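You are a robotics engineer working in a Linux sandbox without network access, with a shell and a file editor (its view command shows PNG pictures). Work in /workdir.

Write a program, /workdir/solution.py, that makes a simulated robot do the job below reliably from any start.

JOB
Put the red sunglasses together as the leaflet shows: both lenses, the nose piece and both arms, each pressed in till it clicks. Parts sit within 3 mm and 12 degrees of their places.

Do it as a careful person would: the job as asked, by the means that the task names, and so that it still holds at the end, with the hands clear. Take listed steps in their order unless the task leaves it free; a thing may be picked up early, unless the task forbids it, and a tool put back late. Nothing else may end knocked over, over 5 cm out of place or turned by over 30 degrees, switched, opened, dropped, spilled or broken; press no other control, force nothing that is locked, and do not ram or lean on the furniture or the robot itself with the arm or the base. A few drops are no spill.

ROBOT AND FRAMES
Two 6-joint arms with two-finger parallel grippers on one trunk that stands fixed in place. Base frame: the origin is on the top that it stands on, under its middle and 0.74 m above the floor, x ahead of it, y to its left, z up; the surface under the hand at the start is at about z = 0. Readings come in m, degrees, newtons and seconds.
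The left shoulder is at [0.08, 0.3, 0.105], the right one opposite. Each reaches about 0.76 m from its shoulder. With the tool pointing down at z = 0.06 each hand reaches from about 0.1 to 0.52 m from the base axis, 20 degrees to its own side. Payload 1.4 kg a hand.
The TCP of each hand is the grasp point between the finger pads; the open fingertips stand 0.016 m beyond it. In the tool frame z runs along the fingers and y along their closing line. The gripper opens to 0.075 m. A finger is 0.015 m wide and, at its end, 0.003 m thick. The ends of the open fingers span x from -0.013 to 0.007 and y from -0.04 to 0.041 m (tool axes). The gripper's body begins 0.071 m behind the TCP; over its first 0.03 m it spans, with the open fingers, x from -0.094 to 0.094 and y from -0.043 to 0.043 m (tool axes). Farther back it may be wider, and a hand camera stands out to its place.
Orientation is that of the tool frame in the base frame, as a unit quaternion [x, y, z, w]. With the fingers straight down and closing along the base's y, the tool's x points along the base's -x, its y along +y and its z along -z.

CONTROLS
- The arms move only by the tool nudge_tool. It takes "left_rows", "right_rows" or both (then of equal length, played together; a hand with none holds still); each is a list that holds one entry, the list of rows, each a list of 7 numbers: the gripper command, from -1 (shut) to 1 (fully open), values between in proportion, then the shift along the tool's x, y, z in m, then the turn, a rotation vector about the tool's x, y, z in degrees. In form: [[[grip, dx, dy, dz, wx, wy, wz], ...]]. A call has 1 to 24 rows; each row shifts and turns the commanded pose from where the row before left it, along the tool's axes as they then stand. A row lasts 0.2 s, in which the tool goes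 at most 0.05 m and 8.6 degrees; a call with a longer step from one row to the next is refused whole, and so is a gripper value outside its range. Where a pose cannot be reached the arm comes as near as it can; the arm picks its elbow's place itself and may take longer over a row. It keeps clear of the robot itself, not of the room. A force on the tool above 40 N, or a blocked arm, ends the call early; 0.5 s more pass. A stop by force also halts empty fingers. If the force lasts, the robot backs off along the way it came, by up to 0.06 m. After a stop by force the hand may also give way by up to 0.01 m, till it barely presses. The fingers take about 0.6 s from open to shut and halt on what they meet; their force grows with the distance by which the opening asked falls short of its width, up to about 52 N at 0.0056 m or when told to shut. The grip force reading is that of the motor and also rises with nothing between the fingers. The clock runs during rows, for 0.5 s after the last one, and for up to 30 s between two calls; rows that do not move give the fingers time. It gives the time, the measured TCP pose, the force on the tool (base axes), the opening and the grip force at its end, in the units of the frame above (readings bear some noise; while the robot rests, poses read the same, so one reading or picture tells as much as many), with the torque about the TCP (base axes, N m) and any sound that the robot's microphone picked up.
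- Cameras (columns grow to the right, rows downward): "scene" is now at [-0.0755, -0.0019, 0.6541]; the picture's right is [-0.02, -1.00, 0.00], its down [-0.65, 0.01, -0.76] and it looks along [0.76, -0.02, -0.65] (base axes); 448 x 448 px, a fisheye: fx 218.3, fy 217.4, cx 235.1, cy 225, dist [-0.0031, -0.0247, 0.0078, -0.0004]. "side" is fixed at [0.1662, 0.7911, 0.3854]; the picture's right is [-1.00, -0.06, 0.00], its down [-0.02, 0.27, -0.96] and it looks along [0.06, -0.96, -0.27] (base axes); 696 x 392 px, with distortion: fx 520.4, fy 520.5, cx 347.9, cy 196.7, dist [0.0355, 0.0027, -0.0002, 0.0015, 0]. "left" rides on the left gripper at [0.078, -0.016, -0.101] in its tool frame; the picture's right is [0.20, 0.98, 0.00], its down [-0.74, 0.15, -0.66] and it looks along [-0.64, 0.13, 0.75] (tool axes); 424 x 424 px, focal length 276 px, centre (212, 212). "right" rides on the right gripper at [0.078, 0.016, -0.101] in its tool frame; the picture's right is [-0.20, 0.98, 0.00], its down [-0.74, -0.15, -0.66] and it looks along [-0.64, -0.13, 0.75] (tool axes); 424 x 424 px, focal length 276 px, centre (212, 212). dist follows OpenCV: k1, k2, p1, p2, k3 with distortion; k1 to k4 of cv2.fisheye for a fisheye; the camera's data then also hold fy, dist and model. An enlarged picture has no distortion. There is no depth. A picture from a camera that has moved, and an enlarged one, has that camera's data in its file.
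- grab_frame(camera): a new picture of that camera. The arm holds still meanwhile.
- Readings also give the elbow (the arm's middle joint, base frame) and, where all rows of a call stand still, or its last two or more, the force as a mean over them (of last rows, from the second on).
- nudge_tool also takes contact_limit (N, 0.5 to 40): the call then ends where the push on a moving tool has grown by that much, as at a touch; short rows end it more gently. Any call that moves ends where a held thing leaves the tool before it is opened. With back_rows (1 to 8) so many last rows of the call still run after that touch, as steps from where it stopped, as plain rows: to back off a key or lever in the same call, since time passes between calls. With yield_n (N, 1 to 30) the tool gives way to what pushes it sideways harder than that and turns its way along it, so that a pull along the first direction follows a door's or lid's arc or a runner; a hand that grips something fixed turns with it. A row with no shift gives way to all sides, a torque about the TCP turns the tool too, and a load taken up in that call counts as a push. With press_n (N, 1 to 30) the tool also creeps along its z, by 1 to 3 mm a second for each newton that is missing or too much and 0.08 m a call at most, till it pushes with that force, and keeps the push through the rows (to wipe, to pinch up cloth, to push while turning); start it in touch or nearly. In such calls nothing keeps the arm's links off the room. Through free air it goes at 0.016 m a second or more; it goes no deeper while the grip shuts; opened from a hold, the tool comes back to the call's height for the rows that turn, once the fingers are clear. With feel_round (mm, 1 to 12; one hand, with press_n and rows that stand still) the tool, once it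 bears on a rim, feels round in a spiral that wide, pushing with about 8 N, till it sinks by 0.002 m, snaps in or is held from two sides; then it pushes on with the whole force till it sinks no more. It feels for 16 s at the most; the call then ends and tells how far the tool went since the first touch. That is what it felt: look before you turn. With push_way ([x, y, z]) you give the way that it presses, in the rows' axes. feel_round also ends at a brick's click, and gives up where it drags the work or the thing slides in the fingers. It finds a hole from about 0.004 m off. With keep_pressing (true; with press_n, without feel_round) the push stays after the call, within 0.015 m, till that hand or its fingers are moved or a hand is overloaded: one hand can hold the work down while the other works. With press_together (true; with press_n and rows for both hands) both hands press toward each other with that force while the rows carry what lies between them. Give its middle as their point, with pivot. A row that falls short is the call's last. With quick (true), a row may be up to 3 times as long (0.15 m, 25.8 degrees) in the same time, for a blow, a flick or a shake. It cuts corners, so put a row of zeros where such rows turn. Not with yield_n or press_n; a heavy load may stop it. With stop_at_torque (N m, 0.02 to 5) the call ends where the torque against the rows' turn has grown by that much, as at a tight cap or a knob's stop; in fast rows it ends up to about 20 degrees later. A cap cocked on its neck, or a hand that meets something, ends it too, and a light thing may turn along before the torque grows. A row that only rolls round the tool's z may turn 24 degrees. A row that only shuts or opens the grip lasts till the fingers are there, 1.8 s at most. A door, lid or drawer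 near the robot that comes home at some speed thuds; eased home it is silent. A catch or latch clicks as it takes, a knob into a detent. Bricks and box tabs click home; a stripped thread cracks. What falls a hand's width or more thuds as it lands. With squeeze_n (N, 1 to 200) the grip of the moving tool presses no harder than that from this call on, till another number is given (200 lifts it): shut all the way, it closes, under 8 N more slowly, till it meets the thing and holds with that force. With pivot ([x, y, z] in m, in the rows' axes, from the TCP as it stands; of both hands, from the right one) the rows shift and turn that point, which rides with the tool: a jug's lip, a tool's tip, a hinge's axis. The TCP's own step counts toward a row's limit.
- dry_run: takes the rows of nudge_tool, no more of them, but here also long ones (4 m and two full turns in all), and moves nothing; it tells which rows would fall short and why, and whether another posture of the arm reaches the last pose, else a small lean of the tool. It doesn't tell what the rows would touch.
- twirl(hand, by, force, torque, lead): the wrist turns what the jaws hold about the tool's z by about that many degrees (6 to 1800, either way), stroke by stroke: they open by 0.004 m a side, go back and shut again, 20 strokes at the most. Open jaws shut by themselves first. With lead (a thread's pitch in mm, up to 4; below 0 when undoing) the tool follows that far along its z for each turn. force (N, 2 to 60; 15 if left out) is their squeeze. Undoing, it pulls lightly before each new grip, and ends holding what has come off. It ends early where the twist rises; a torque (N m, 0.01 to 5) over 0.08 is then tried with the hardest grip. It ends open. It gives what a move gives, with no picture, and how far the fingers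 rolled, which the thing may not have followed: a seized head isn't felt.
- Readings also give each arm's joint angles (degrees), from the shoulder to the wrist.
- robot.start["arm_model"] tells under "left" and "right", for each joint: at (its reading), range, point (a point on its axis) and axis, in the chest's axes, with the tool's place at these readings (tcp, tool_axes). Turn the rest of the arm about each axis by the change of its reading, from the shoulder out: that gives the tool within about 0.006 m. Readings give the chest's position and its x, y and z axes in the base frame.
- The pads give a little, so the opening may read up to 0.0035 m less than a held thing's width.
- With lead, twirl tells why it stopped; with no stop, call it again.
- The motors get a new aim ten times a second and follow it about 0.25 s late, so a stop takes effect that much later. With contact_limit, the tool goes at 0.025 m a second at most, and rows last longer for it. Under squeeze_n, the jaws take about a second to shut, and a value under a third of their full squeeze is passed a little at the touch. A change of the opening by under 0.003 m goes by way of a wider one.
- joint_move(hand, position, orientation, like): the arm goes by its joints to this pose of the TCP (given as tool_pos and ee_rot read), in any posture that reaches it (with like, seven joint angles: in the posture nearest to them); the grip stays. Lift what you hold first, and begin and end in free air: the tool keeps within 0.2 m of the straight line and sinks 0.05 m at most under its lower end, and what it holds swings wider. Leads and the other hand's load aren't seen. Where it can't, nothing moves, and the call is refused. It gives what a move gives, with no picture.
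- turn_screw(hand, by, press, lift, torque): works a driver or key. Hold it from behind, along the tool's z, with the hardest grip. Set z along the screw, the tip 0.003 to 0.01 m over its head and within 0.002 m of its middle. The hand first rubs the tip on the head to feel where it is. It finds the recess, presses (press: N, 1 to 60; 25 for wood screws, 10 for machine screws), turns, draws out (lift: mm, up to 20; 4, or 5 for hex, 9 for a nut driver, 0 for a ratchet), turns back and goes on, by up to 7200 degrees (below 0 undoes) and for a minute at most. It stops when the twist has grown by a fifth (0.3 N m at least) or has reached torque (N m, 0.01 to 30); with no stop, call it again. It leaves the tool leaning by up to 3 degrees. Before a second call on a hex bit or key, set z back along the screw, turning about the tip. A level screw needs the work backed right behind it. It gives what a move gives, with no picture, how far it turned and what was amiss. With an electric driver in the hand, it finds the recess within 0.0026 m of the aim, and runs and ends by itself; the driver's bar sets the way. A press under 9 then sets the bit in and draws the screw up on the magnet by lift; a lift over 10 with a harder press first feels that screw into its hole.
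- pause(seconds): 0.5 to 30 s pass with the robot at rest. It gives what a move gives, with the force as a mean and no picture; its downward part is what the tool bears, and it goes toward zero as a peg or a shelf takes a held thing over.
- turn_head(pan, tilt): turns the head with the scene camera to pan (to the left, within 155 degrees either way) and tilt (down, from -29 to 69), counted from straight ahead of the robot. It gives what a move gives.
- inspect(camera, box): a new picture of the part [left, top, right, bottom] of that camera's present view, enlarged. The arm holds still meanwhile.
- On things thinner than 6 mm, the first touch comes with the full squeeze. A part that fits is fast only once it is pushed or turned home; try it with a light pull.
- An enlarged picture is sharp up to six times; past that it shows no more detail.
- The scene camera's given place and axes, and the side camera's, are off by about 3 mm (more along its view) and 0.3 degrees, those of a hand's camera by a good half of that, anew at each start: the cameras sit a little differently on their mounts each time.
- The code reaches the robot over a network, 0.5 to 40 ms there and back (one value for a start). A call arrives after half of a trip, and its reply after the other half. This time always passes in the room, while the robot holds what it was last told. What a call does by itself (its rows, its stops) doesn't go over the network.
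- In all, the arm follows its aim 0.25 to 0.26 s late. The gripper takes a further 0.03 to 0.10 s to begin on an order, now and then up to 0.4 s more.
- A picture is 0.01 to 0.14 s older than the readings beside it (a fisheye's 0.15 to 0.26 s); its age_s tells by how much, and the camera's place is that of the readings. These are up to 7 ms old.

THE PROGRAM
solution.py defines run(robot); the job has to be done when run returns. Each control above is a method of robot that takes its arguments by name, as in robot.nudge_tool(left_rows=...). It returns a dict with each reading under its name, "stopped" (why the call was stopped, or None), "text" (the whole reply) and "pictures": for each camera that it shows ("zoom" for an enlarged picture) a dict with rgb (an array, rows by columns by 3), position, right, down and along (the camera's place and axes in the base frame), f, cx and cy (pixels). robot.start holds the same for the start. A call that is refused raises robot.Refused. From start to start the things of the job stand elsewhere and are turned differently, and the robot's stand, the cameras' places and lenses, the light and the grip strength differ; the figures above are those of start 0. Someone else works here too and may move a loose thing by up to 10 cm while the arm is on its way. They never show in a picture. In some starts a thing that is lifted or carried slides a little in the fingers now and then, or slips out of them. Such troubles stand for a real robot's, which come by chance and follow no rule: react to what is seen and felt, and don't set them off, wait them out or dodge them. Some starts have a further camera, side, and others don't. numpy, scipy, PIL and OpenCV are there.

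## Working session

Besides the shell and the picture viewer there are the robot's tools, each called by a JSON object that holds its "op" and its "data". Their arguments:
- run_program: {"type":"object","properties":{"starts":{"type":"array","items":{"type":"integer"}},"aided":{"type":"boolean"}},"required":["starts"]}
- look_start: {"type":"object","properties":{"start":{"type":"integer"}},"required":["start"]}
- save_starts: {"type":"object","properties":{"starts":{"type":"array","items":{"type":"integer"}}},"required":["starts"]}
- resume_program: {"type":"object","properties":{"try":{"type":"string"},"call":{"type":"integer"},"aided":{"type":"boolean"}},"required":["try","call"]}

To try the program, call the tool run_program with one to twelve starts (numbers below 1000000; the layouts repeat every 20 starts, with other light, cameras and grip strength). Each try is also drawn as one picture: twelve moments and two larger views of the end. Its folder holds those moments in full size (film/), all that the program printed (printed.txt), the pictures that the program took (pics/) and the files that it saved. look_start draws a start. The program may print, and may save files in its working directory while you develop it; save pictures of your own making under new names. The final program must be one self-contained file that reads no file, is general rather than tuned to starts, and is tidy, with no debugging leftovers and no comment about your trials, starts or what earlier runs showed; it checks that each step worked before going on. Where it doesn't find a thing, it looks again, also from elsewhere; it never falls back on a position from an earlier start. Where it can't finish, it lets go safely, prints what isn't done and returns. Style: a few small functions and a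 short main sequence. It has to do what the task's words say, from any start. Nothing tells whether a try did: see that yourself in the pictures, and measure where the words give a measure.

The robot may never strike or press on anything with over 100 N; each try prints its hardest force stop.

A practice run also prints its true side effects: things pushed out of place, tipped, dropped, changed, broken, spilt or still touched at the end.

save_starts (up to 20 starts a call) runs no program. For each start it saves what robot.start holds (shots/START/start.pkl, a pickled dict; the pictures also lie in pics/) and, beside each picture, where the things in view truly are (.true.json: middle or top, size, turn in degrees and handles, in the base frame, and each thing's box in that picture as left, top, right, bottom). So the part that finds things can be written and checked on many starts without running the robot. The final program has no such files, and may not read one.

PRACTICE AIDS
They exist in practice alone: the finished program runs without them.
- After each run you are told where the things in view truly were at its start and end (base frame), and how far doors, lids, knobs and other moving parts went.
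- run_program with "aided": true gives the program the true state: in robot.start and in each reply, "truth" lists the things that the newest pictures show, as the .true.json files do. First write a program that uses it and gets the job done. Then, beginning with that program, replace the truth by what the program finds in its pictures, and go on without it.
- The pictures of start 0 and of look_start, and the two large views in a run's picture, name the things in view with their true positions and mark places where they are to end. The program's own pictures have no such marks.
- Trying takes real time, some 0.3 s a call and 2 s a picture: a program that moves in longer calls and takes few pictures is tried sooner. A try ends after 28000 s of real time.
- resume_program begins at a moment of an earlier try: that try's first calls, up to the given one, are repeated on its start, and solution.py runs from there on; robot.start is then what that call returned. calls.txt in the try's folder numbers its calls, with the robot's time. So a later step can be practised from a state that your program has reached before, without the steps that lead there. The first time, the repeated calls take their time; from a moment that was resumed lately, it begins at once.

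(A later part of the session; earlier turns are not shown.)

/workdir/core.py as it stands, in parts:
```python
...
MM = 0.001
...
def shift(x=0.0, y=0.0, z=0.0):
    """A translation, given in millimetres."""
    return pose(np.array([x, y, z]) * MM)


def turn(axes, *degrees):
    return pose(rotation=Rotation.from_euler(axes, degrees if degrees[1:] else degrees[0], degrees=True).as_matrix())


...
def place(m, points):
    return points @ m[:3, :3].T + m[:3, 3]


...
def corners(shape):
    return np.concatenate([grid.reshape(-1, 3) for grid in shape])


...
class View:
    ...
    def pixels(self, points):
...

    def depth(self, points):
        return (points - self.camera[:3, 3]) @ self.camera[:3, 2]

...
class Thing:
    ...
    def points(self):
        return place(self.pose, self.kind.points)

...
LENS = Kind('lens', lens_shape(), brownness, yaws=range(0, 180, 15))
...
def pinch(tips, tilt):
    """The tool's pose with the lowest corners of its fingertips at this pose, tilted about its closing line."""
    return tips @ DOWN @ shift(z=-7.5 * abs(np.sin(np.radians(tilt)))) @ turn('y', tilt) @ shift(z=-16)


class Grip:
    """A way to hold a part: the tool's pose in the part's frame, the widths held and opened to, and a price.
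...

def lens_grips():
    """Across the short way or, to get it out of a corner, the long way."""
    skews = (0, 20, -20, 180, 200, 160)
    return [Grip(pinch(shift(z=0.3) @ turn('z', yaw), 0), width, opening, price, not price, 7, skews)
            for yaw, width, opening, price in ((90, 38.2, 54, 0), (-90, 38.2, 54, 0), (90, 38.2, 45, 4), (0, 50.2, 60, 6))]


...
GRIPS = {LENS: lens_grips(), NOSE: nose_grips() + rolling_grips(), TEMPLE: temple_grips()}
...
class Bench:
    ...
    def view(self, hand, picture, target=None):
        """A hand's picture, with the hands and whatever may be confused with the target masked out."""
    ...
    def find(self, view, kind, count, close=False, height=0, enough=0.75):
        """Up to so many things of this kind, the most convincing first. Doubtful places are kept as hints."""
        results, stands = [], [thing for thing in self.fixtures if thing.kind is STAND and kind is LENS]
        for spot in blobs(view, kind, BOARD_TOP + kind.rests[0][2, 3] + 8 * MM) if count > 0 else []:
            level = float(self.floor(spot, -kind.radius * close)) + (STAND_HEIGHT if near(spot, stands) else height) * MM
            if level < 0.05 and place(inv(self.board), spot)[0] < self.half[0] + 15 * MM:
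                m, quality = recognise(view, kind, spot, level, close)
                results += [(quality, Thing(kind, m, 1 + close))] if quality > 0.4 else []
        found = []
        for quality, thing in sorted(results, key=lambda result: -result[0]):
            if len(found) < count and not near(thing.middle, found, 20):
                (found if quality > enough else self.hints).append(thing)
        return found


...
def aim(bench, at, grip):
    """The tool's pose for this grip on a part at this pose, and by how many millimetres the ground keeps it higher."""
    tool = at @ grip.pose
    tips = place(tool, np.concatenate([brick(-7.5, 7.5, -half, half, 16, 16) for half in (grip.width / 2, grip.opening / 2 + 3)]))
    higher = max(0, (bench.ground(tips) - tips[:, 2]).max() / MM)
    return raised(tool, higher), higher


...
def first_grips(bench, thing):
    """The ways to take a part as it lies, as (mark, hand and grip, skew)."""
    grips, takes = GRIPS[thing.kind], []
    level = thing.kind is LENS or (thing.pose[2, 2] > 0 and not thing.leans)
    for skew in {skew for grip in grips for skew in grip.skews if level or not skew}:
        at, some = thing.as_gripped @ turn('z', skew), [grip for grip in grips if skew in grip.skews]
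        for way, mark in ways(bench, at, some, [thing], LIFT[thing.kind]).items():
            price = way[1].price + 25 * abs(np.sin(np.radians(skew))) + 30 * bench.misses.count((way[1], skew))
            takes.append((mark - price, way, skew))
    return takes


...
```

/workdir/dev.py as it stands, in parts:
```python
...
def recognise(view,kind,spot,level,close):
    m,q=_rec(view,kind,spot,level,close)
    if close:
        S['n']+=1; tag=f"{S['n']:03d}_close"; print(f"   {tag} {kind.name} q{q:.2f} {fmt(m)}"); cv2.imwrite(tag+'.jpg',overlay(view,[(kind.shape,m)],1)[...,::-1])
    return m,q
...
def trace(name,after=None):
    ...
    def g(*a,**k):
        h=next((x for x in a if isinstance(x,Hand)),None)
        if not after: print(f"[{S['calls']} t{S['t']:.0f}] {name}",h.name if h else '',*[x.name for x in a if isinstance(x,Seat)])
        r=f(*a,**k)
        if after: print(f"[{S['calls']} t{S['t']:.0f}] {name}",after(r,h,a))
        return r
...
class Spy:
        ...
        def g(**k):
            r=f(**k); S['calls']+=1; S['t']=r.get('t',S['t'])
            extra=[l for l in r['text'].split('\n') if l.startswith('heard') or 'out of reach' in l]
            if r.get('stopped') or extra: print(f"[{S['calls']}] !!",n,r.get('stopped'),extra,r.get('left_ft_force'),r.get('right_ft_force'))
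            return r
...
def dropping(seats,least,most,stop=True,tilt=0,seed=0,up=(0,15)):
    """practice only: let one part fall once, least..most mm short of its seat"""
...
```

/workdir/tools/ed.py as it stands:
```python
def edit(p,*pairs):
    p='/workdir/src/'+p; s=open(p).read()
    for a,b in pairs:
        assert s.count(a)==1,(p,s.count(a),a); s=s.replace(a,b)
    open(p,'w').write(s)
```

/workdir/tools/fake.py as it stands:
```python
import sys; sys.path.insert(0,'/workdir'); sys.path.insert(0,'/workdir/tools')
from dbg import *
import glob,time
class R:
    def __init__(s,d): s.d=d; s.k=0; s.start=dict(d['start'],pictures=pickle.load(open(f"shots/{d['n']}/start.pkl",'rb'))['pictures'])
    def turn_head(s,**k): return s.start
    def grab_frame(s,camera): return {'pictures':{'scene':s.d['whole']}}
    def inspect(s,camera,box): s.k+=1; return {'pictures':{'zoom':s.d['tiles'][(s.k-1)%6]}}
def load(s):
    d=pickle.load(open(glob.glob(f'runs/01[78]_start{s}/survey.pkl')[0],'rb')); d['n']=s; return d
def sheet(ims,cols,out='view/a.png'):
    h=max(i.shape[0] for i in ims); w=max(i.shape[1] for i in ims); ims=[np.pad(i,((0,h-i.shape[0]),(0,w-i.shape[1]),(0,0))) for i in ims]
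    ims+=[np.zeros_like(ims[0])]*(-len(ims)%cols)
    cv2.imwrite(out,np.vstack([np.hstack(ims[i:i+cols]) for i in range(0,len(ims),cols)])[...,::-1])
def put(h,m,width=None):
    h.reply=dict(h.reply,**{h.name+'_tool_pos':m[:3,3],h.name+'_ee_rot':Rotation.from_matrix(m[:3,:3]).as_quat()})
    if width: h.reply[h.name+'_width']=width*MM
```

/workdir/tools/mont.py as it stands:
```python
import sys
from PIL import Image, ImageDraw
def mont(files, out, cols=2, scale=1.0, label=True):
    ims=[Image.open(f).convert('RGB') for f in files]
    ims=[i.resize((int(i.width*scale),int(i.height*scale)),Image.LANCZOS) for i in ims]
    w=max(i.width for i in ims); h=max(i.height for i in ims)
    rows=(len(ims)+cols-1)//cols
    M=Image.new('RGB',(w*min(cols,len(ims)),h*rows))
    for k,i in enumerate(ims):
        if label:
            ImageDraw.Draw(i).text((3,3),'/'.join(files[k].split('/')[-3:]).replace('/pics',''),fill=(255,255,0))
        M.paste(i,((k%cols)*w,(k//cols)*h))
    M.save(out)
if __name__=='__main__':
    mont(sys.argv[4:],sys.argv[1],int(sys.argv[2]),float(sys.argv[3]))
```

```bash
cd /workdir && cat src/k_work.py; cat dev.py
```

```text
# ---------------------------------------------------------------- looking with the hands

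def go_and_watch(bench, hand, points, margin=18, across=None):
    room = bench.room(hand)
    room.balls = np.r_[room.balls, balls_on(points, np.eye(4))]
    for tool in viewpoints(hand, room, thinned(points, 12), margin, across)[:6]:
        with suppress(Trouble):
            route = plan_route(hand, tool, room, margin)
            break
    else:
        raise Trouble(f'no place for the {hand.name} hand to look from')
    follow(hand, route)


def sight_frame(bench, hand, reach, also=np.empty((0, 3))):
    """Correct a hand's pose by the frame, which may show up to reach millimetres off. Returns the picture."""
    frame = bench.frame
    picture = hand.look(np.r_[frame.points, also], reach)
    for reach in sorted({reach, 4}, reverse=True):
        view, lean = bench.view(hand, picture, frame), 0.6 + reach / 25
        start = slide(frame.shape, redness, [frame.pose], [view], reach)[0]
        seen, quality = fit(frame.shape, redness, frame.pose, [view], (reach, reach, reach, lean, lean, 3), (5, 3, 2, 1.2, 0.7, 0.5), start)
        if quality < 0.55:
            raise Trouble('the frame is not where it was')
        hand.correct(frame.pose @ inv(seen), frame.middle, turned=True)
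    return picture


def sight_thing(bench, hand, thing, reach):
    """Correct a hand's position by a thing that shows up to reach millimetres off, and the thing's attitude.

    Returns whether it showed."""
    thing = thing.block or thing
    view = bench.view(hand, hand.look(thing.points, reach + 3), thing)
    start = slide(thing.shape, thing.kind.tint, [thing.pose], [view], reach)[0]
    seen, quality = fit(thing.shape, thing.kind.tint, thing.pose, [view], (reach, reach, reach, thing.lean, thing.lean, 8), start=start)
    if quality > 0.6:
        error = pose(thing.middle - place(seen, thing.kind.middle))
        hand.correct(error, thing.middle)
        thing.pose = error @ (right_way_round(view, seen) if thing.kind is NOSE else seen)
    return quality > 0.6


def sight_load(bench, hand, reach, enough):
    """Measure where the load is in relation to the frame. Returns whether it showed well enough.

    A lens is large enough for one camera to tell its distance; for the other parts the free hand watches from the side."""
    kind = hand.load.kind
    lookers = [hand] if kind is LENS else [hand, bench.other(hand)]
    pictures = [sight_frame(bench, each, reach, lower_part(carried(hand))) for each in lookers]
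    views = [bench.view(each, picture, hand.load) for each, picture in zip(lookers, pictures)]
    pads, taken = hand.pose @ shift(z=10), hand.pose @ inv(hand.hold.pose)
    seen, quality = fit(kind.shape, kind.tint, carried(hand).pose, views, (0.7, 0.3, 0.7, 0.3, 0.7, 0.3), (2, 1.5, 1, 0.7, 0.5, 0.5), axes=pads)
    if quality < 0.9:
        swung = [pads @ turn('y', angle) @ inv(pads) @ taken for angle in range(-24, 25, 4)]
        for start in [seen] + slide(kind.shape, kind.tint, swung, views, 12, pads[:3, [0, 2]])[:3]:
            other = fit(kind.shape, kind.tint, taken, views, (5, 0.5, 5, 1, 8, 2), (3, 2, 1.5, 1, 0.7, 0.5, 0.5), start, pads)
            seen, quality = other if other[1] > quality + 0.05 else (seen, quality)
    if quality > enough:
        hand.load.pose = inv(hand.pose) @ seen
    return quality > enough


def lower_part(thing):
    points = thing.points
    return points[points[:, 2] < points[:, 2].min() + 55 * MM]


def look_closely(bench, hand, points):
    """Add to the loose parts those that the hand's camera shows round the points."""
    if norm(points.mean(0) - bench.frame.middle) < 0.1:
        sight_frame(bench, hand, 15)
    bench.gather(bench.view(hand, hand.look(points, 20)), close=True)


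def search(bench, kind):
    """Look with the hands for parts that the head is not sure of: at the doubtful places first, then all over the board."""
    patches = [place(bench.board @ shift(x, y), brick(-55, 55, -55, 55, 0, 0)) for y in (0, 130, -130, 260, -260) for x in (80, -60, -200)]
    done = []
    while bench.missing(kind):
        hint = next((thing for thing in bench.hints if thing.kind is kind and not near(thing.middle, done, 25)), None)
        if not (hint or patches):
            raise Trouble(f'no {kind.name} is to be seen')
        points = hint.points if hint else patches.pop(0)
        hand, eye = bench.hands[int(points[:, 1].mean() < 0)], None
        for each in bench.hands:
            if each is not hand or each.grip < 1:
                park(bench, each)
        for _ in range(2 if hint else 1):
            with suppress(Trouble):
                if bench.missing(kind):
                    go_and_watch(bench, hand, points, across=eye)
                    eye = hand.camera[:3, 3]
                    look_closely(bench, hand, points)
        done += [hint] * bool(hint)


# ---------------------------------------------------------------- the steps

def park(bench, hand):
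    travel(hand, hand.model(hand.home, hand.errors), bench.room(hand))
    if not hand.load and hand.grip < 1:
        hand.jaws(75)


def hover(bench, thing, how):
    """Bring the hand over a part. Returns whether it lies as was thought."""
    hand, expected = how.hand, thing.pose
    above = raised(aim(bench, thing.as_gripped @ turn('z', how.skew), how.grip)[0], 25)
    park(bench, bench.other(hand))
    hand.jaws(how.grip.opening)
    if bench.room(hand, skip=[thing]).gap(above) < 12:
        go_and_watch(bench, hand, thing.points)
        sight_thing(bench, hand, thing, 14)
    travel(hand, above, bench.room(hand))
    if sight_thing(bench, hand, thing, 14):
        return apart(expected, thing.pose)[1] < 6
    bench.loose.remove(thing)
    look_closely(bench, hand, thing.points)
    if bench.missing(thing.kind):
        raise Trouble(f'the {thing.kind.name} is not where it was')
    return False


def take(bench, thing, how):
    """Pick up the part under the hand and lift it clear."""
    kind, hand, grip, skew = thing.kind, how.hand, how.grip, turn('z', how.skew)
    for height in (12, 3, 0):
        hand.settle(raised(aim(bench, thing.as_gripped @ skew, grip)[0], height), 5)
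        if not sight_thing(bench, hand, thing, 4):
            raise Trouble(f'the {kind.name} is not where it was')
    hand.settle(aim(bench, thing.as_gripped @ skew, grip)[0], 5)
    hand.jaws(0, squeeze_n=SQUEEZE[kind])
    if abs(hand.width - grip.width) > 2.5:
        bench.misses.append((grip, how.skew))
        raise Trouble(f'the {kind.name} was not caught')
    bench.loose.remove(thing)
    hand.load, hand.hold, hand.origin = Thing(kind, inv(hand.pose) @ thing.as_gripped @ skew), grip, thing
    hand.rise(LIFT[kind])


def let_go(hand):
    """Open the jaws and rise from the part."""
    hand.load = None
    hand.jaws(hand.hold.width + 9)
    hand.rise(22)
    hand.jaws(hand.hold.opening)


def set_down(bench, hand, there):
    """Put the load down so that it becomes this thing."""
    tool = there.pose @ hand.hold.roll @ inv(hand.load.pose)
    travel(hand, shift(z=LIFT[there.kind]) @ tool, bench.room(hand))
    if there.block and not sight_thing(bench, hand, there, 12):
        raise Trouble('the block is not to be seen')
    hand.settle(shift(z=BLOCK_DEPTH + 3 if there.block else 10) @ tool, 4)
    hand.press(3)
    bench.loose.append(there)
    let_go(hand)


def come_down(hand, tool):
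    """Go to a nearby pose from above, and always from the same side, so that the joints' play is taken up alike."""
    sideways = np.cross([0, 0, 1], tool[:3, 3] - [0.06, 0.3 * hand.side, 0])
    path = [shift(*sideways / norm(sideways) * aside) @ shift(z=up) @ tool for aside, up in ((0, 5), (4, 8), (2, 6), (0, 4), (0, 2), (0, 0))]
    hand.trace(between(hand.pose, path[0], 5, 3) + path[1:])


def line_up(bench, hand, seat):
    """Measure the load well over its seat, then bring it just short of it."""
    goal = target = bench.frame.pose @ seat.pose @ shift(z=seat.entry + 1.5)
    if not sight_load(bench, hand, 15, 0.55):
        raise Trouble(f'the {seat.name} is not to be seen in the hand')
    for attempt in range(12):
        come_down(hand, target @ inv(hand.load.pose))
        sight_load(bench, hand, 4, 0.75)
        error = offset(goal, carried(hand).pose) / UNITS
        if norm(error[:2]) < seat.play * (0.45 + 0.05 * attempt) and abs(error[2]) < 1.4 and norm(error[3:]) < 2:
            return
        target = goal @ shift(*error[:3] * (0.4 if norm(error[:3]) < 2.5 else 0))
    raise Trouble(f'the {seat.name} could not be lined up')


def clicks(hand, force):
    hand.press(force)
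    return 'snap' in hand.heard or 'click' in hand.heard


def plug_in(bench, hand, seat):
    """Press a nose piece or an arm home while holding it."""
    goal = bench.frame.pose @ seat.pose
    go_and_watch(bench, bench.other(hand), lower_part(Thing(seat.kind, goal @ shift(z=seat.entry))), across=hand.camera[:3, 3])
    for _ in range(4):
        line_up(bench, hand, seat)
        hand.move(shift(z=-4) @ hand.pose, 1.01)
        for force in (5, 8, 12, 16):
            if clicks(hand, force):
                return
            sight_load(bench, hand, 4, 0.75)
            if offset(goal, carried(hand).pose)[2] / MM > seat.entry - 2:
                break
        hand.rise(seat.entry)
        hand.move(goal @ shift(*seat.clear) @ inv(hand.load.pose), 4)
    raise Trouble(f'the {seat.name} does not go in')


def lay_in(bench, hand, seat):
    """Lay a lens in its rim."""
    line_up(bench, hand, seat)
    hand.move(shift(z=-1.5) @ hand.pose, 1)
    let_go(hand)


def press_lens(bench, hand, seat):
    """Press the lens that lies in a rim home with the shut fingers."""
    above = min((bench.frame.pose @ seat.pose @ shift(z=22) @ grip.pose for grip in GRIPS[LENS][:2]), key=lambda tool: abs(hand.angles(tool)[5]))
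    hand.jaws(0)
    travel(hand, above, bench.room(hand))
    sight_frame(bench, hand, 10)
    hand.settle(shift(z=-12) @ above, 5, within=1)
    if not any(clicks(hand, force) for force in (5, 8, 12)):
        bench.misses.append(seat)
        raise Trouble(f'the {seat.name} does not go in')


def fetch(bench, seat):
    """Get a part for this seat into a hand, in a grip that lets it be fitted. Returns the hand."""
    goal = bench.frame.pose @ seat.pose
    for _ in range(8):
        search(bench, seat.kind)
        thing = min((thing for thing in bench.loose if thing.kind is seat.kind), key=lambda thing: norm(thing.middle - goal[:3, 3]))
        if seat.kind is LENS and near(goal[:3, 3], [thing], 3.5) and bench.misses[-1:] != [seat]:
            bench.loose.remove(thing)
            return bench.hands[int(goal[1, 3] < bench.frame.middle[1])]
        how = plan(bench, thing, seat)
        if hover(bench, thing, how):
            take(bench, thing, how)
            if how.stop is None:
                return how.hand
            set_down(bench, how.hand, Thing(seat.kind, how.stop))
            if thing.pose[2, 2] < 0.5 and seat.kind is NOSE:
                bench.hints = [bench.loose.pop()]
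    raise Trouble(f'the {seat.name} could not be turned round')


def fit_part(bench, seat):
    hand = next((hand for hand in bench.hands if hand.load), None) or fetch(bench, seat)
    goal, hand.heard = bench.frame.pose @ seat.pose, ''
    park(bench, bench.other(hand))
    if hand.load:
        travel(hand, goal @ shift(*seat.clear) @ inv(hand.load.pose), bench.room(hand))
        sight_frame(bench, hand, 20)
        (lay_in if seat.kind is LENS else plug_in)(bench, hand, seat)
    if seat.kind is LENS:
        press_lens(bench, hand, seat)
    bench.seated.append(Thing(seat.kind, goal))
    bench.empty.remove(seat)
    if hand.load:
        let_go(hand)
    else:
        hand.rise(25)


def back_off(bench):
    """Rise from the work and clear the head's view."""
    for hand in bench.hands:
        if not hand.load and hand.grip == -1 and hand.width > 1:
            hand.jaws(hand.width + 9)
        if bench.room(hand).free(hand.pose) < 12:
            hand.rise(22)
    for hand in sorted(bench.hands, key=lambda hand: apart(hand.pose, hand.model(hand.home, hand.errors))[0]):
        park(bench, hand)


def get_bearings(bench):
    """Find everything, and let each hand learn by the frame where it truly is."""
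    if bench.frame:
        back_off(bench)
    bench.survey()
    for hand in (hand for hand in bench.hands if not hand.errors.any()):
        park(bench, bench.other(hand))
        hand.find_mount()
        go_and_watch(bench, hand, bench.frame.points, 30)
        sight_frame(bench, hand, 40)
        hand.learn()


def finish(bench):
    """Put back what is still held, and take the hands away."""
    for hand in bench.hands:
        with suppress(Trouble):
            if hand.load:
                back_off(bench)
                set_down(bench, hand, hand.origin)
    with suppress(Trouble):
        if bench.frame:
            back_off(bench)


def run(robot):
    bench = Bench(robot)
    for _ in range(10):
        try:
            get_bearings(bench)
            while bench.empty:
                fit_part(bench, bench.empty[0])
            break
        except Trouble as trouble:
            print(f'Setback: {trouble}.')
    finish(bench)
    print('Not fitted: ' + ', '.join(seat.name for seat in bench.empty) if bench.empty else 'All five parts have clicked in.')
"""Development wrapper: runs core with tracing."""
import sys,time,traceback
sys.path.insert(0,'/workdir')
import core
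from dbg import *
S=dict(n=0,robot=None,calls=0,t=0)
_fit=core.fit
def fit(shape,tint,guess,views,doubt,*a,**k):
    m,q=_fit(shape,tint,guess,views,doubt,*a,**k); who=sys._getframe(1)
    name=who.f_code.co_name
    if name=='recognise' and who.f_locals.get('close'): S['close']=views
    if name.startswith(('sight','check')):
        S['n']+=1; h=who.f_locals.get('hand'); tag=f"{S['n']:03d}_{name[6:]}"
        if name!='sight_frame' or q<.75 or doubt[0]>4: print(f"   {tag} {h.name[0]} q{q:.2f}",off(guess,m))
        if name!='sight_frame' or q<.75 or doubt[0]>4:
            ims=[]
            for v in views:
                im=overlay(v,[(shape,m)],1); im[v.hidden]=im[v.hidden]*.75+[0,0,50]; ims.append(im)
            cv2.imwrite(tag+'.jpg',np.hstack(ims)[...,::-1])
    return m,q
core.fit=fit
_rec=core.recognise
def recognise(view,kind,spot,level,close):
    m,q=_rec(view,kind,spot,level,close)
    if close:
        S['n']+=1; tag=f"{S['n']:03d}_close"; print(f"   {tag} {kind.name} q{q:.2f} {fmt(m)}"); cv2.imwrite(tag+'.jpg',overlay(view,[(kind.shape,m)],1)[...,::-1])
    return m,q
core.recognise=recognise
def trace(name,after=None):
    f=getattr(core,name)
    def g(*a,**k):
        h=next((x for x in a if isinstance(x,Hand)),None)
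        if not after: print(f"[{S['calls']} t{S['t']:.0f}] {name}",h.name if h else '',*[x.name for x in a if isinstance(x,Seat)])
        r=f(*a,**k)
        if after: print(f"[{S['calls']} t{S['t']:.0f}] {name}",after(r,h,a))
        return r
    setattr(core,name,g)
for n in ('fit_part','set_down','back_off','hover'): trace(n)
trace('plan',lambda p,h,a:f"{p.hand.name} grip {GRIPS[a[1].kind].index(p.grip)} skew {p.skew} at {fmt(a[1].pose)} stop {p.stop is not None and fmt(p.stop)}")
trace('look_closely',lambda r,h,a:'; '.join(f"{t.kind.name} {fmt(t.pose)}" for t in a[0].loose if not t.block))
trace('take',lambda r,h,a:f"w {a[2].hand.width:.1f} held {off(inv(a[2].hand.hold.pose),a[2].hand.load.pose)}")
trace('go_and_watch',lambda r,h,a:f"{h.name} {fmt(h.pose)}")
trace('clicks',lambda r,h,a:f"{a[1]} {r} {h.heard} F {h.reply[h.name+'_ft_force']} {fmt(h.pose)}")
def seen(r,h,a):
    b=a[0]; return f'{r} err '+off(b.frame.pose@b.empty[0].pose,carried(h).pose)+' held '+off(inv(h.hold.pose),h.load.pose)
trace('sight_load',seen)
_survey=Bench.survey
def survey(b):
    S['bench']=b; _survey(b); print(f"[{S['calls']}] survey",'; '.join(f"{t.kind.name} {np.round(t.pose[:3,3]*1000)} {heading(t.pose):.0f}" for t in [b.frame]+b.loose),'hints',[(t.kind.name,np.round(t.middle*1000)) for t in b.hints])
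Bench.survey=survey
_correct=Hand.correct; LOG=[]
def correct(h,e,*a,**k):
    _correct(h,e,*a,**k); fr=sys._getframe(1); LOG.append((h.side,h.reading,h.pose,fr.f_code.co_name,fr.f_locals.get('quality'),fr.f_locals.get('reach'),h.mount,getattr(fr.f_locals.get('thing'),'kind',FRAME).name))
Hand.correct=correct
class Spy:
    def __init__(s,r): s.r=r; s.start=r.start; s.Refused=r.Refused
    def __getattr__(s,n):
        f=getattr(s.r,n)
        def g(**k):
            r=f(**k); S['calls']+=1; S['t']=r.get('t',S['t'])
            extra=[l for l in r['text'].split('\n') if l.startswith('heard') or 'out of reach' in l]
            if r.get('stopped') or extra: print(f"[{S['calls']}] !!",n,r.get('stopped'),extra,r.get('left_ft_force'),r.get('right_ft_force'))
            return r
        return g
def run(robot):
    t=time.process_time()
    try: core.run(Spy(robot))
    except Exception: print(traceback.format_exc()[-900:])
    pickle.dump(LOG,open('sync.pkl','wb'))
    print('calls',S['calls'],'t',S['t'],'cpu',round(time.process_time()-t))
def dropping(seats,least,most,stop=True,tilt=0,seed=0,up=(0,15)):
    """practice only: let one part fall once, least..most mm short of its seat"""
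    def go(robot):
        rng=np.random.default_rng(int(robot.start['pictures']['scene']['rgb'].sum())+seed)
        name=seats[rng.integers(len(seats))]; todo=[name]; f,tk=core.fit_part,core.take
        def fp(b,s):
            f(b,s)
            if s.name==name and stop: print('All five: stopping after',name); b.empty.clear()
        def take(b,thing,how):
            tk(b,thing,how); seat=b.empty[0]; h=how.hand
            if seat.name in todo and how.stop is None:
                todo.clear(); goal=b.frame.pose@seat.pose; d=(thing.middle-goal[:3,3])*[1,1,0]
                d=d/norm(d)*rng.uniform(least,most)+rng.normal(0,5,3)*[1,1,0]
                at=shift(*d)@shift(z=seat.clear[2]+rng.uniform(*up))@goal@turn('zxy',rng.normal(0,8),*rng.uniform(-tilt,tilt+1e-6,2))
                core.travel(h,at@inv(h.load.pose),b.room(h)); print('DROPPED',name,off(goal,carried(h).pose))
                h.load=None; h.jaws(h.width+10); h.jaws(0); raise Trouble('practice drop')
        core.fit_part,core.take=fp,take; quiet(robot)
    return go
def quiet(robot):
    import contextlib,io
    with open('log.txt','w',buffering=1) as f, contextlib.redirect_stdout(f): run(robot)
    L=open('log.txt').read().split('\n')
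    print('\n'.join([l[:110] for l in L if l.startswith(('Setback','Not fit','calls','DROPPED')) and 'practice' not in l or 'Error' in l or 'Trouble:' in l][-7:]))
```

```bash
cd /workdir && cat runs/032_start85/log.txt | cut -c1-170 | grep -v "_frame" | head -90; ls runs/032_start85
```

```text
[8] survey frame [272.  15.   8.] -0; arm [ 352. -125.   12.] -1; arm [353. 156.  12.] 0; lens [243. 165.  22.] -1; lens [ 241. -134.   22.] 2; nose piece [406.  43.   8.
[13 t14] go_and_watch left [251.5  41.1  80.6] [-179.5   -9.9  105. ]
[19 t26] go_and_watch right [292.3 -25.4  82.1] [-179.5  -10.1  -45.3]
[20 t26] fit_part  left lens
[20 t26] plan left grip 1 skew 0 at [242.6 165.1  22. ] [-0.   0.1 -1.3] stop False
[20 t26] hover 
   005_thing l q0.93 [ 0.36  1.07 -1.95] [-0.5 -0.9  1.4]
   006_thing l q0.83 [-0.96  0.82 -0.51] [-1.8 -0.4  0.1]
   007_thing l q0.84 [-0.61 -1.   -0.02] [-0.5  0.2 -0.6]
   008_thing l q0.83 [-0.17  0.36  0.08] [ 0.   0.1 -0.2]
[50 t59] take w 38.2 held [-0.29  0.52 -0.13] [ 0.   0.1 -0.1]
DROPPED left lens [-12.87  33.19  43.86] [ -0.1  -0.1 -13.6]
Setback: practice drop.
[53 t66] back_off 
[65] survey frame [273.  15.   8.] -0; arm [ 352. -125.   12.] -1; arm [353. 156.  12.] 0; lens [ 241. -134.   22.] 180; nose piece [407.  43.   8.] -146 hints [('lens', 
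[65 t75] fit_part  left lens
[68 t87] go_and_watch left [241.4 143.3  46. ] [179.7  25.1  89.7]
   011_close lens q1.00 [240.6 173.1  12.1] [ -5.2  13.  162.2]
   012_close lens q0.99 [247.7  77.1  11.6] [ -4.9  11.2 111.6]
[70 t87] look_closely lens [ 241.3 -134.3   22. ] [ -0.   -0.1 179.7]; nose piece [406.7  43.    8. ] [   0.    -0.  -145.8]; lens [240.6 173.1  12.1] [ -5.2  13.  162.2]
[70 t87] plan left grip 0 skew 0 at [240.6 173.1  12.1] [ -5.2  13.  162.2] stop [451.1 134.8   8. ] [ 0.   0.  -0.3]
[70 t87] hover 
[73 t99] go_and_watch left [212.4 121.8  71.5] [-179.7   10.  -135.7]
   013_thing l q0.07 [-0.68 -1.53 -0.8 ] [ 0.8  0.1 -3.9]
   014_thing l q0.13 [ 0.58 11.19  5.08] [-0.5 -0.3  2.4]
   015_close lens q0.39 [257.8 169.2  26.7] [ -7.6 -12.9  77.5]
[78 t105] look_closely lens [ 241.3 -134.3   22. ] [ -0.   -0.1 179.7]; nose piece [406.7  43.    8. ] [   0.    -0.  -145.8]
Setback: the lens is not where it was.
[78 t105] back_off 
[92] survey frame [273.  15.   8.] -0; arm [ 352. -125.   12.] -1; arm [353. 156.  12.] 0; lens [ 241. -134.   22.] 180; nose piece [407.  43.   8.] -144 hints [('lens', 
[92 t117] fit_part  left lens
[95 t127] go_and_watch left [242.5 141.8  47.5] [-179.8   25.4   90.2]
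   018_close lens q1.00 [240.7 172.7  11.8] [ -5.4  11.8 162. ]
   019_close lens q1.00 [247.7  77.1  11.6] [ -4.9  11.2 111.8]
[97 t127] look_closely lens [ 241.3 -134.3   22. ] [ -0.   -0.1 179.5]; nose piece [406.9  42.8   8. ] [   0.    -0.  -144.3]; lens [240.7 172.7  11.8] [ -5.4  11.8 162. 
[97 t127] plan left grip 1 skew 0 at [240.7 172.7  11.8] [ -5.4  11.8 162. ] stop [451.1 134.8   8. ] [ 0.   0.  -0.3]
[97 t127] hover 
[101 t140] go_and_watch left [248.1 135.1  84.2] [-179.8   -9.8 -104.9]
   020_thing l q0.20 [ 2.34 14.24 -3.59] [-0.4 -0.2  1.4]
   021_thing l q0.19 [ 5.23 10.1  -6.71] [ 1.6  0.6 -6.5]
   022_close lens q0.37 [255.8 161.7  27.6] [-8.1 17.  93.9]
[106 t142] look_closely lens [ 241.3 -134.3   22. ] [ -0.   -0.1 179.5]; nose piece [406.9  42.8   8. ] [   0.    -0.  -144.3]
Setback: the lens is not where it was.
[106 t142] back_off 
[118] survey frame [273.  15.   8.] -0; arm [ 352. -125.   12.] -1; arm [353. 156.  12.] 0; lens [ 241. -134.   22.] 180; nose piece [407.  43.   8.] -146 hints [('lens',
[118 t152] fit_part  left lens
[121 t162] go_and_watch left [240.9 145.8  48.4] [-179.6   25.8   90.1]
   025_close lens q0.92 [240.6 172.2  12.2] [ -4.8  13.7 162.9]
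   026_close lens q0.99 [248.1  75.4  11.6] [ -4.9  11.2 112.2]
[123 t162] look_closely lens [ 241.3 -134.3   22. ] [  0.   -0.1 179.5]; nose piece [406.8  43.1   8. ] [   0.    -0.  -145.9]; lens [248.1  75.4  11.6] [ -4.9  11.2 112.
[123 t162] plan left grip 0 skew 180 at [248.1  75.4  11.6] [ -4.9  11.2 112.2] stop [451.1 134.8   8. ] [ 0.   0.  -0.3]
[123 t162] hover 
[125 t168] go_and_watch left [244.1 129.3  67.1] [179.7  10.5  89.6]
   027_thing l q0.94 [ 0.98 -1.56  1.3 ] [-1.  -0.2 -0.4]
   028_thing l q0.94 [ 1.62  0.1  -1.44] [-0.1 -0.2  0. ]
   029_thing l q0.90 [-0.34  1.09  0.25] [ 0.3  0.4 -0.1]
   030_thing l q0.91 [-0.15  0.91 -0.02] [0.  0.3 0.1]
   031_thing l q0.91 [ 0.24 -0.45  0.15] [-0.  -0.1  0.1]
Setback: the lens was not caught.
[141 t186] back_off 
[158] survey frame [273.  16.   8.] -1; arm [ 352. -125.   12.] -1; arm [353. 155.  12.] 0; lens [ 241. -134.   22.] 180; nose piece [407.  43.   8.] -146 hints [('lens',
[158 t201] fit_part  left lens
[161 t212] go_and_watch left [237.9 138.5  64.5] [179.7   9.7  90.6]
   034_close lens q0.98 [245.1  79.8  11.1] [ -3.7  10.  113.1]
[163 t212] look_closely lens [ 241.2 -134.3   22. ] [  0.   -0.1 179.8]; nose piece [406.6  43.    8. ] [   0.    -0.  -145.8]; lens [245.1  79.8  11.1] [ -3.7  10.  113.
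[163 t212] plan left grip 1 skew 0 at [245.1  79.8  11.1] [ -3.7  10.  113.1] stop [451.1 134.8   8. ] [ 0.   0.  -0.3]
[163 t212] hover 
   035_thing l q0.94 [ 0.69 -0.12 -0.81] [ 0.8  0.7 -0.8]
   036_thing l q0.96 [0.09 1.09 0.34] [0.3 0.2 0.1]
   037_thing l q0.91 [-0.09  0.1  -0.32] [0.  0.3 0.2]
   038_thing l q0.92 [-0.43  0.23  0.02] [-0.1  0.   0. ]
Setback: the lens was not caught.
[180 t235] back_off 
[196] survey frame [272.  16.   8.] -1; arm [ 352. -125.   12.] -1; arm [353. 155.  12.] 0; lens [ 241. -134.   22.] 180; nose piece [407.  43.   8.] -146 hints [('lens',
[196 t249] fit_part  left lens
[199 t261] go_and_watch left [262.5 139.   64.3] [180.    9.9  59.7]
   041_close lens q0.99 [242.1  86.7  10.5] [ -1.8   9.1 114.2]
   042_close lens q0.68 [154.7  30.9   4.1] [ -1.6 -15.7   0.7]
[201 t261] look_closely lens [ 241.2 -134.3   22. ] [  0.   -0.1 179.9]; nose piece [406.7  43.1   8. ] [   0.    -0.  -145.9]; lens [242.1  86.7  10.5] [ -1.8   9.1 114.
[201 t261] plan right grip 3 skew 20 at [242.1  86.7  10.5] [ -1.8   9.1 114.2] stop [370.4 -24.9   8. ] [  0.    0.  119.7]
[201 t261] hover 
[207 t278] go_and_watch right [261.6  26.3  66.7] [179.9   9.5 -60.2]
   043_thing r q0.97 [1.13 0.31 1.62] [ 2.  -0.7  0.5]
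   044_thing r q0.96 [-1.99 -1.78  0.89] [0.4 1.2 1. ]
   045_thing r q0.98 [0.25 0.05 1.24] [-0.  -0.3 -0.2]
   046_thing r q0.97 [ 0.6   0.28 -0.4 ] [0.2 0.1 0.2]
   047_thing r q0.98 [-0.17 -0.13  0.01] [-0.  0. -0.]
[230 t295] take w 50.9 held [ 0.46 -1.7   0.76] [-0.3  0.2  0. ]
[230 t295] set_down right
[240 t308] plan left grip 1 skew 180 at [370.4 -24.9   8. ] [  0.    0.  119.7] stop False
001_frame.jpg
003_frame.jpg
005_thing.jpg
006_thing.jpg
007_thing.jpg
008_thing.jpg
009_frame.jpg
010_frame.jpg
011_close.jpg
012_close.jpg
013_thing.jpg
014_thing.jpg
015_close.jpg
016_frame.jpg
017_frame.jpg
018_close.jpg
019_close.jpg
020_thing.jpg
021_thing.jpg
022_close.jpg
023_frame.jpg
024_frame.jpg
025_close.jpg
026_close.jpg
027_thing.jpg
028_thing.jpg
029_thing.jpg
030_thing.jpg
031_thing.jpg
032_frame.jpg
034_close.jpg
035_thing.jpg
036_thing.jpg
037_thing.jpg
038_thing.jpg
039_frame.jpg
041_close.jpg
042_close.jpg
043_thing.jpg
044_thing.jpg
045_thing.jpg
046_thing.jpg
047_thing.jpg
048_thing.jpg
049_thing.jpg
050_thing.jpg
051_thing.jpg
052_thing.jpg
053_thing.jpg
054_thing.jpg
055_thing.jpg
056_thing.jpg
057_thing.jpg
058_thing.jpg
059_thing.jpg
060_thing.jpg
061_thing.jpg
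062_thing.jpg
063_thing.jpg
064_thing.jpg
065_thing.jpg
066_thing.jpg
067_thing.jpg
068_thing.jpg
069_thing.jpg
070_thing.jpg
calls.txt
film
film.png
log.txt
pics
printed.txt
solution.py
sync.pkl
```

```bash
cd /workdir && cat runs/032_start85/log.txt | cut -c1-170 | grep -v "_frame" | tail -n +91; cd runs/032_start85; python3 ../../tools/mont.py /tmp/m.png 4 0.7 011_close.jpg 012_close.jpg 013_thing.jpg 031_thing.jpg 038_thing.jpg 047_thing.jpg 051_thing.jpg 055_thing.jpg
```

```text
[240 t308] hover 
[247 t323] go_and_watch left [379.7  32.4  65.9] [-179.7   10.    75. ]
   048_thing l q0.66 [-4.74  4.17 -1.76] [ -0.1   1.1 -16.7]
   049_thing l q1.00 [-5.5   1.1   0.12] [ 0.  -0.3 -5.1]
[251 t326] plan left grip 1 skew -20 at [370.4 -24.9   8. ] [-0.3  0.7 98. ] stop False
[251 t326] hover 
   050_thing l q1.00 [-1.48  0.03 -2.41] [-0.2 -0.1  0.9]
   051_thing l q1.00 [-0.94  1.05  1.01] [ 0.3  0.1 -0.2]
   052_thing l q1.00 [-1.18  1.28  0.65] [ 0.1 -0.2  0.1]
   053_thing l q1.00 [ 0.77 -0.08 -1.08] [ 0.1  0.  -0.1]
Setback: the lens was not caught.
[277 t349] back_off 
[289] survey frame [272.  16.   8.] -1; arm [ 352. -125.   12.] -1; arm [353. 155.  12.] 0; lens [367. -31.   8.] 96; lens [ 241. -134.   22.] 1; nose piece [407.  43.   
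[289 t358] fit_part  left lens
[289 t358] plan left grip 1 skew 20 at [366.6 -30.8   8. ] [ 0.1 -0.  96. ] stop False
[289 t358] hover 
   054_thing l q1.00 [ 3.59 -3.75 -1.67] [ 0.  -0.1  2.3]
   055_thing l q0.99 [-0.14 -0.21  0.6 ] [ 0.   0.3 -0.1]
   056_thing l q0.99 [-0.21  0.72  0.24] [0.  0.1 0. ]
   057_thing l q0.97 [ 0.13 -0.68 -0.25] [-0. -0.  0.]
Setback: the lens was not caught.
[310 t382] back_off 
[323] survey frame [272.  16.   8.] -1; arm [ 352. -125.   12.] -1; arm [353. 155.  12.] 0; lens [367. -31.   8.] 99; lens [ 241. -134.   22.] 180; nose piece [407.  43. 
[323 t392] fit_part  left lens
[323 t392] plan right grip 0 skew 200 at [367.  -31.5   8. ] [ 0.1 -0.  98.7] stop False
[323 t392] hover 
   058_thing r q1.00 [ 2.68 -1.61 -2.4 ] [ 1.5 -0.5 -0.6]
   059_thing r q0.99 [1.68 1.04 1.07] [ 0.2 -0.3  0.3]
   060_thing r q1.00 [-0.95 -0.54  0.  ] [ 0.1  0.  -0. ]
   061_thing r q0.98 [-0.7  -0.14 -0.39] [-0.   0.1 -0.1]
Setback: the lens was not caught.
[342 t413] back_off 
[355] survey frame [272.  16.   8.] -1; arm [ 352. -125.   12.] -1; arm [353. 156.  12.] 0; lens [366. -30.   8.] 99; lens [ 241. -134.   22.] -180; nose piece [407.  43.
[355 t422] fit_part  left lens
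[355 t422] plan left grip 1 skew 200 at [366.2 -30.3   8. ] [ 0.1 -0.  99.2] stop False
[355 t422] hover 
[360 t436] go_and_watch left [373.3  25.8  64.1] [179.1   9.7  74.8]
   062_thing l q0.86 [ 3.06 -4.37  0.01] [-0.2  2.1  0.9]
   063_thing l q0.99 [ 0.12 -3.62  0.02] [ 0.8 -0.9 -1.6]
   064_thing l q0.99 [ 0.94 -1.25  0.52] [ 0.3 -0.4  0.5]
   065_thing l q0.94 [-0.2   0.71 -0.05] [-0.2 -0.2  0.2]
   066_thing l q0.94 [-0.87  0.96 -0.23] [-0.  -0.2 -0.2]
Setback: the lens was not caught.
[382 t452] back_off 
[396] survey frame [272.  16.   8.] -1; arm [ 352. -125.   12.] -1; arm [353. 156.  12.] 0; lens [367. -31.   8.] 99; lens [ 241. -134.   22.] 180; nose piece [407.  43. 
[396 t466] fit_part  left lens
[396 t466] plan right grip 0 skew 160 at [366.5 -31.    8. ] [ 0.1 -0.  99.5] stop False
[396 t466] hover 
   067_thing r q1.00 [ 2.93  0.12 -1.05] [ 1.1 -0.7 -0.1]
   068_thing r q0.99 [-0.24 -0.04 -0.36] [ 0.3 -0.3 -0.1]
   069_thing r q0.96 [-0.85 -0.51  0.14] [-0.1 -0.1 -0.3]
   070_thing r q0.97 [-0.26 -0.56  0.14] [-0.1 -0.1 -0.1]
Setback: the lens was not caught.
[416 t488] back_off 
Not fitted: left lens, right lens, nose piece, left arm, right arm
calls 422 t 497.6 cpu 85
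```

View /tmp/m.png

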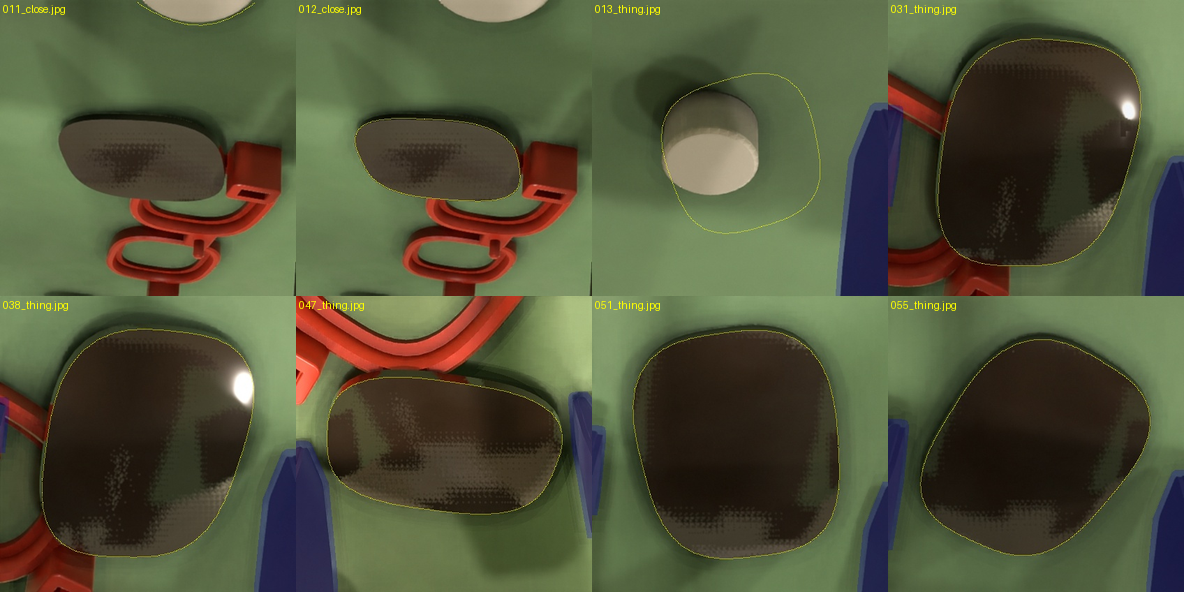

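```bash
cd /workdir && sed -n '270,279p;305,312p;338,343p' runs/032_start85/calls.txt | cut -c1-330; cat runs/032_start85/printed.txt | tail -20
```

```text
270 343.2 s nudge_tool
271 343.9 s nudge_tool
272 343.9 s inspect
273 344.8 s nudge_tool
274 345.6 s nudge_tool
275 346.3 s nudge_tool
276 347.0 s nudge_tool
277 349.0 s nudge_tool
278 350.1 s nudge_tool
279 351.9 s nudge_tool
305 377.3 s nudge_tool
306 377.3 s inspect
307 378.1 s nudge_tool
308 378.8 s nudge_tool
309 379.6 s nudge_tool
310 381.5 s nudge_tool
311 382.8 s nudge_tool
312 384.6 s nudge_tool
338 409.6 s nudge_tool
339 410.4 s nudge_tool
340 410.4 s inspect
341 411.2 s nudge_tool
342 413.1 s nudge_tool
343 414.4 s nudge_tool
Setback: the lens was not caught.
Setback: the lens was not caught.
Setback: the lens was not caught.
Setback: the lens was not caught.
Setback: the lens was not caught.
Not fitted: left lens, right lens, nose piece, left arm, right arm
calls 422 t 497.6 cpu 85
```

```bash
cd /workdir && cat > solution.py <<'EOF'
import numpy as np, cv2
def run(robot):
    s=robot.start
    print(s['text'][:700])
    for n in ('left','right','scene'):
        p=robot.grab_frame(camera=n)['pictures'][n]; cv2.imwrite(n+'.png',p['rgb'][...,::-1])
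    p=robot.inspect(camera='left',box=[100,140,330,370])['pictures']['zoom']; cv2.imwrite('z.png',p['rgb'][...,::-1])
EOF
cat runs/032_start85/calls.txt | head -3
```

```text
1 1.4 s turn_head
2 1.4 s grab_frame
3 1.5 s inspect
```

{"op": "resume_program", "data": {"try": "032_start85", "call": 310}}

```text
start 85: the program ran to its end; ended at 382 s after 4 calls; force stops 0; side effects: shades lens0 is still touched; picture: runs/033_start85/film.png
truly, at the start (base frame, m): dark lens middle [0.244, 0.17, 0.024], turned -90.0 degrees; sunglasses arm middle [0.347, 0.162, 0.08], turned -90.0 degrees; dark lens middle [0.244, -0.13, 0.024], turned -90.0 degrees; sunglasses arm middle [0.347, -0.118, 0.08], turned -90.0 degrees; nose piece middle [0.414, 0.052, 0.015], turned 126.0 degrees; leaflet middle [0.627, 0.129, 0.133], turned -92.0 degrees; green work board middle [0.334, 0.02, 0.019], turned -90.0 degrees; sunglasses frame middle [0.274, 0.02, 0.016], turned -90.0 degrees
truly, at the end (base frame, m): dark lens middle [0.37, -0.026, 0.011], turned -172.0 degrees; sunglasses arm middle [0.346, 0.162, 0.08], turned -90.0 degrees; dark lens middle [0.244, -0.13, 0.024], turned -90.0 degrees; sunglasses arm middle [0.346, -0.118, 0.08], turned -90.0 degrees; nose piece middle [0.414, 0.052, 0.015], turned 126.0 degrees; green work board middle [0.334, 0.02, 0.019], turned -90.0 degrees; sunglasses frame middle [0.273, 0.021, 0.016], turned -91.0 degrees; leaflet middle [0.627, 0.129, 0.133], turned -92.0 degrees
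t: 381.5
left_tool_pos: [0.368, -0.0363, 0.0291]
left_ee_rot: [-0.237, 0.971, -0.022, 0.017]
left_ft_force: [-4.7, 3.7, 0.0]
left_mean force: [-3.65, 2.94, 0.08]
left_moment: [-0.01, 0.03, -0.02]
left_width: 0.0424
left_gripper_force: 16.2
left_joint angles: [42.4, 44.4, 0.0, 64.7, 67.7, 90.2, 69.7]
left_elbow: [0.2116, 0.1631, 0.2947]
right_tool_pos: [0.3941, -0.2976, 0.1315]
right_ee_rot: [0.006, 1.0, 0.008, -0.002]
right_ft_force: [-1.0, 0.3, 0.4]
right_mean force: [0.0, 0.12, -0.02]
right_moment: [0.03, -0.02, 0.0]
right_width: 0.0751
right_gripper_force: 0.1
right_joint angles: [-0.1, 24.0, 0.0, 73.9, 82.2, 89.1, 0.6]
right_elbow: [0.1852, -0.2994, 0.3476]
left joints allow a turn about
```

```bash
cd /workdir && cat > /tmp/e.py <<'EOF'
import sys; sys.path.insert(0,'tools')
from ed import edit
edit('g_things.py',('''def lens_grips():
    """Across the short way or, to get it out of a corner, the long way."""
    skews = (0, 20, -20, 180, 200, 160)
    return [Grip(pinch(shift(z=0.3) @ turn('z', yaw), 0), width, opening, price, not price, 7, skews)
            for yaw, width, opening, price in ((90, 38.2, 54, 0), (-90, 38.2, 54, 0), (90, 38.2, 45, 4), (0, 50.2, 60, 6))]
''','''def span(points, tool):
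    """The width in millimetres of what the shutting jaws would meet of these points."""
    x, y, z = place(inv(tool), points).T / MM
    between_pads = y[(abs(x) < 8) & (z < 15)]
    return np.ptp(between_pads) if len(between_pads) else 0


def lens_grips():
    """Across the short way or, to get it out of a corner, any other way."""
    grips = []
    for yaw, opening, price in ((90, 54, 0), (-90, 54, 0), (90, 46, 4), (70, 54, 8), (110, 54, 8), (45, 60, 12), (135, 60, 12),
                                (0, 60, 6), (20, 60, 10), (160, 60, 10)):
        tool = pinch(shift(z=0.3) @ turn('z', yaw), 0)
        grips.append(Grip(tool, span(corners(LENS.shape), tool) - 0.8, opening, price, not price, 7, (0, 180)))
    return grips
'''))
edit('j_plan.py',('''            takes.append((mark - price, way, skew))
''','''            if span(place(thing.pose, corners(thing.kind.shape)), aim(bench, at, way[1])[0]) > way[1].width - 2 or thing.kind is not LENS:
                takes.append((mark - price, way, skew))
'''))
edit('c_sight.py',('''    def depth(self, points):''','''    def share(self, points):
        """How much of a thing, given by its points, lies within the picture."""
        return np.mean((abs(self.pixels(points) / self.size - 0.5) < 0.5).all(1))

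    def depth(self, points):'''))
edit('i_bench.py',('''                m, quality = recognise(view, kind, spot, level, close)
''','''                m, quality = recognise(view, kind, spot, level, close)
                quality *= view.share(place(m, kind.points))
'''))
edit('../dev.py',('''trace('plan',''','''_take=core.take
def take_(b,thing,how):
    try: _take(b,thing,how)
    except Trouble: print(f'   take failed: width {how.hand.width:.1f} want {how.grip.width:.1f}'); raise
take_.__name__='take'; core.take=take_
trace('plan','''))
EOF
python3 /tmp/e.py && sh tools/build.sh && python3 -c "
from core import *
print([(round(g.width,1),g.opening) for g in GRIPS[LENS]])"; cat tools/plantest.py | head -30
```

```text
[(np.float64(38.2), 54), (np.float64(38.2), 54), (np.float64(38.2), 46), (np.float64(43.3), 54), (np.float64(43.3), 54), (np.float64(49.7), 60), (np.float64(49.7), 60), (np.float64(50.2), 60), (np.float64(51.7), 60), (np.float64(51.7), 60)]
"""offline: plans for all parts on saved surveys, and for made-up fallen parts"""
import sys; sys.path.insert(0,'/workdir/tools')
from fake import *
def show(b,t,seat):
    t0=time.time()
    try: p=plan(b,t,seat); r=f"{p.hand.name[0]} g{GRIPS[t.kind].index(p.grip)} s{p.skew} {'stop' if p.stop is not None else ''}"
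    except Trouble as e: r='NONE'
    return f"{r} ({time.time()-t0:.0f}s)"
if __name__=='__main__':
  for s in map(int,sys.argv[1:]):
    b=Bench(R(load(s))); b.survey(); out=[]
    for seat in SEATS:
        c=[t for t in b.loose+b.hints if t.kind is seat.kind]; goal=b.frame.pose@seat.pose
        t=min(c,key=lambda t:norm(t.middle-goal[:3,3])); out.append(show(b,t,seat))
        if t in b.loose: b.loose.remove(t)
        b.seated.append(Thing(seat.kind,goal))
    print(s,' | '.join(out))
```

```bash
cd /workdir && cat > solution.py <<'EOF'
import sys; sys.path.insert(0,'/workdir')
from dev import dropping
run=dropping(['nose piece'],0,70,tilt=15,up=(-15,5))
EOF
python3 -c "import solution" && python3 tools/plantest.py 5 11
```

```text
5 l g1 s0  (0s) | r g0 s0  (0s) | l g0 s0  (0s) | l g0 s0  (0s) | r g0 s0  (0s)
11 l g1 s0  (0s) | r g0 s0  (0s) | l g0 s0  (0s) | l g0 s0  (0s) | r g0 s0  (0s)
```

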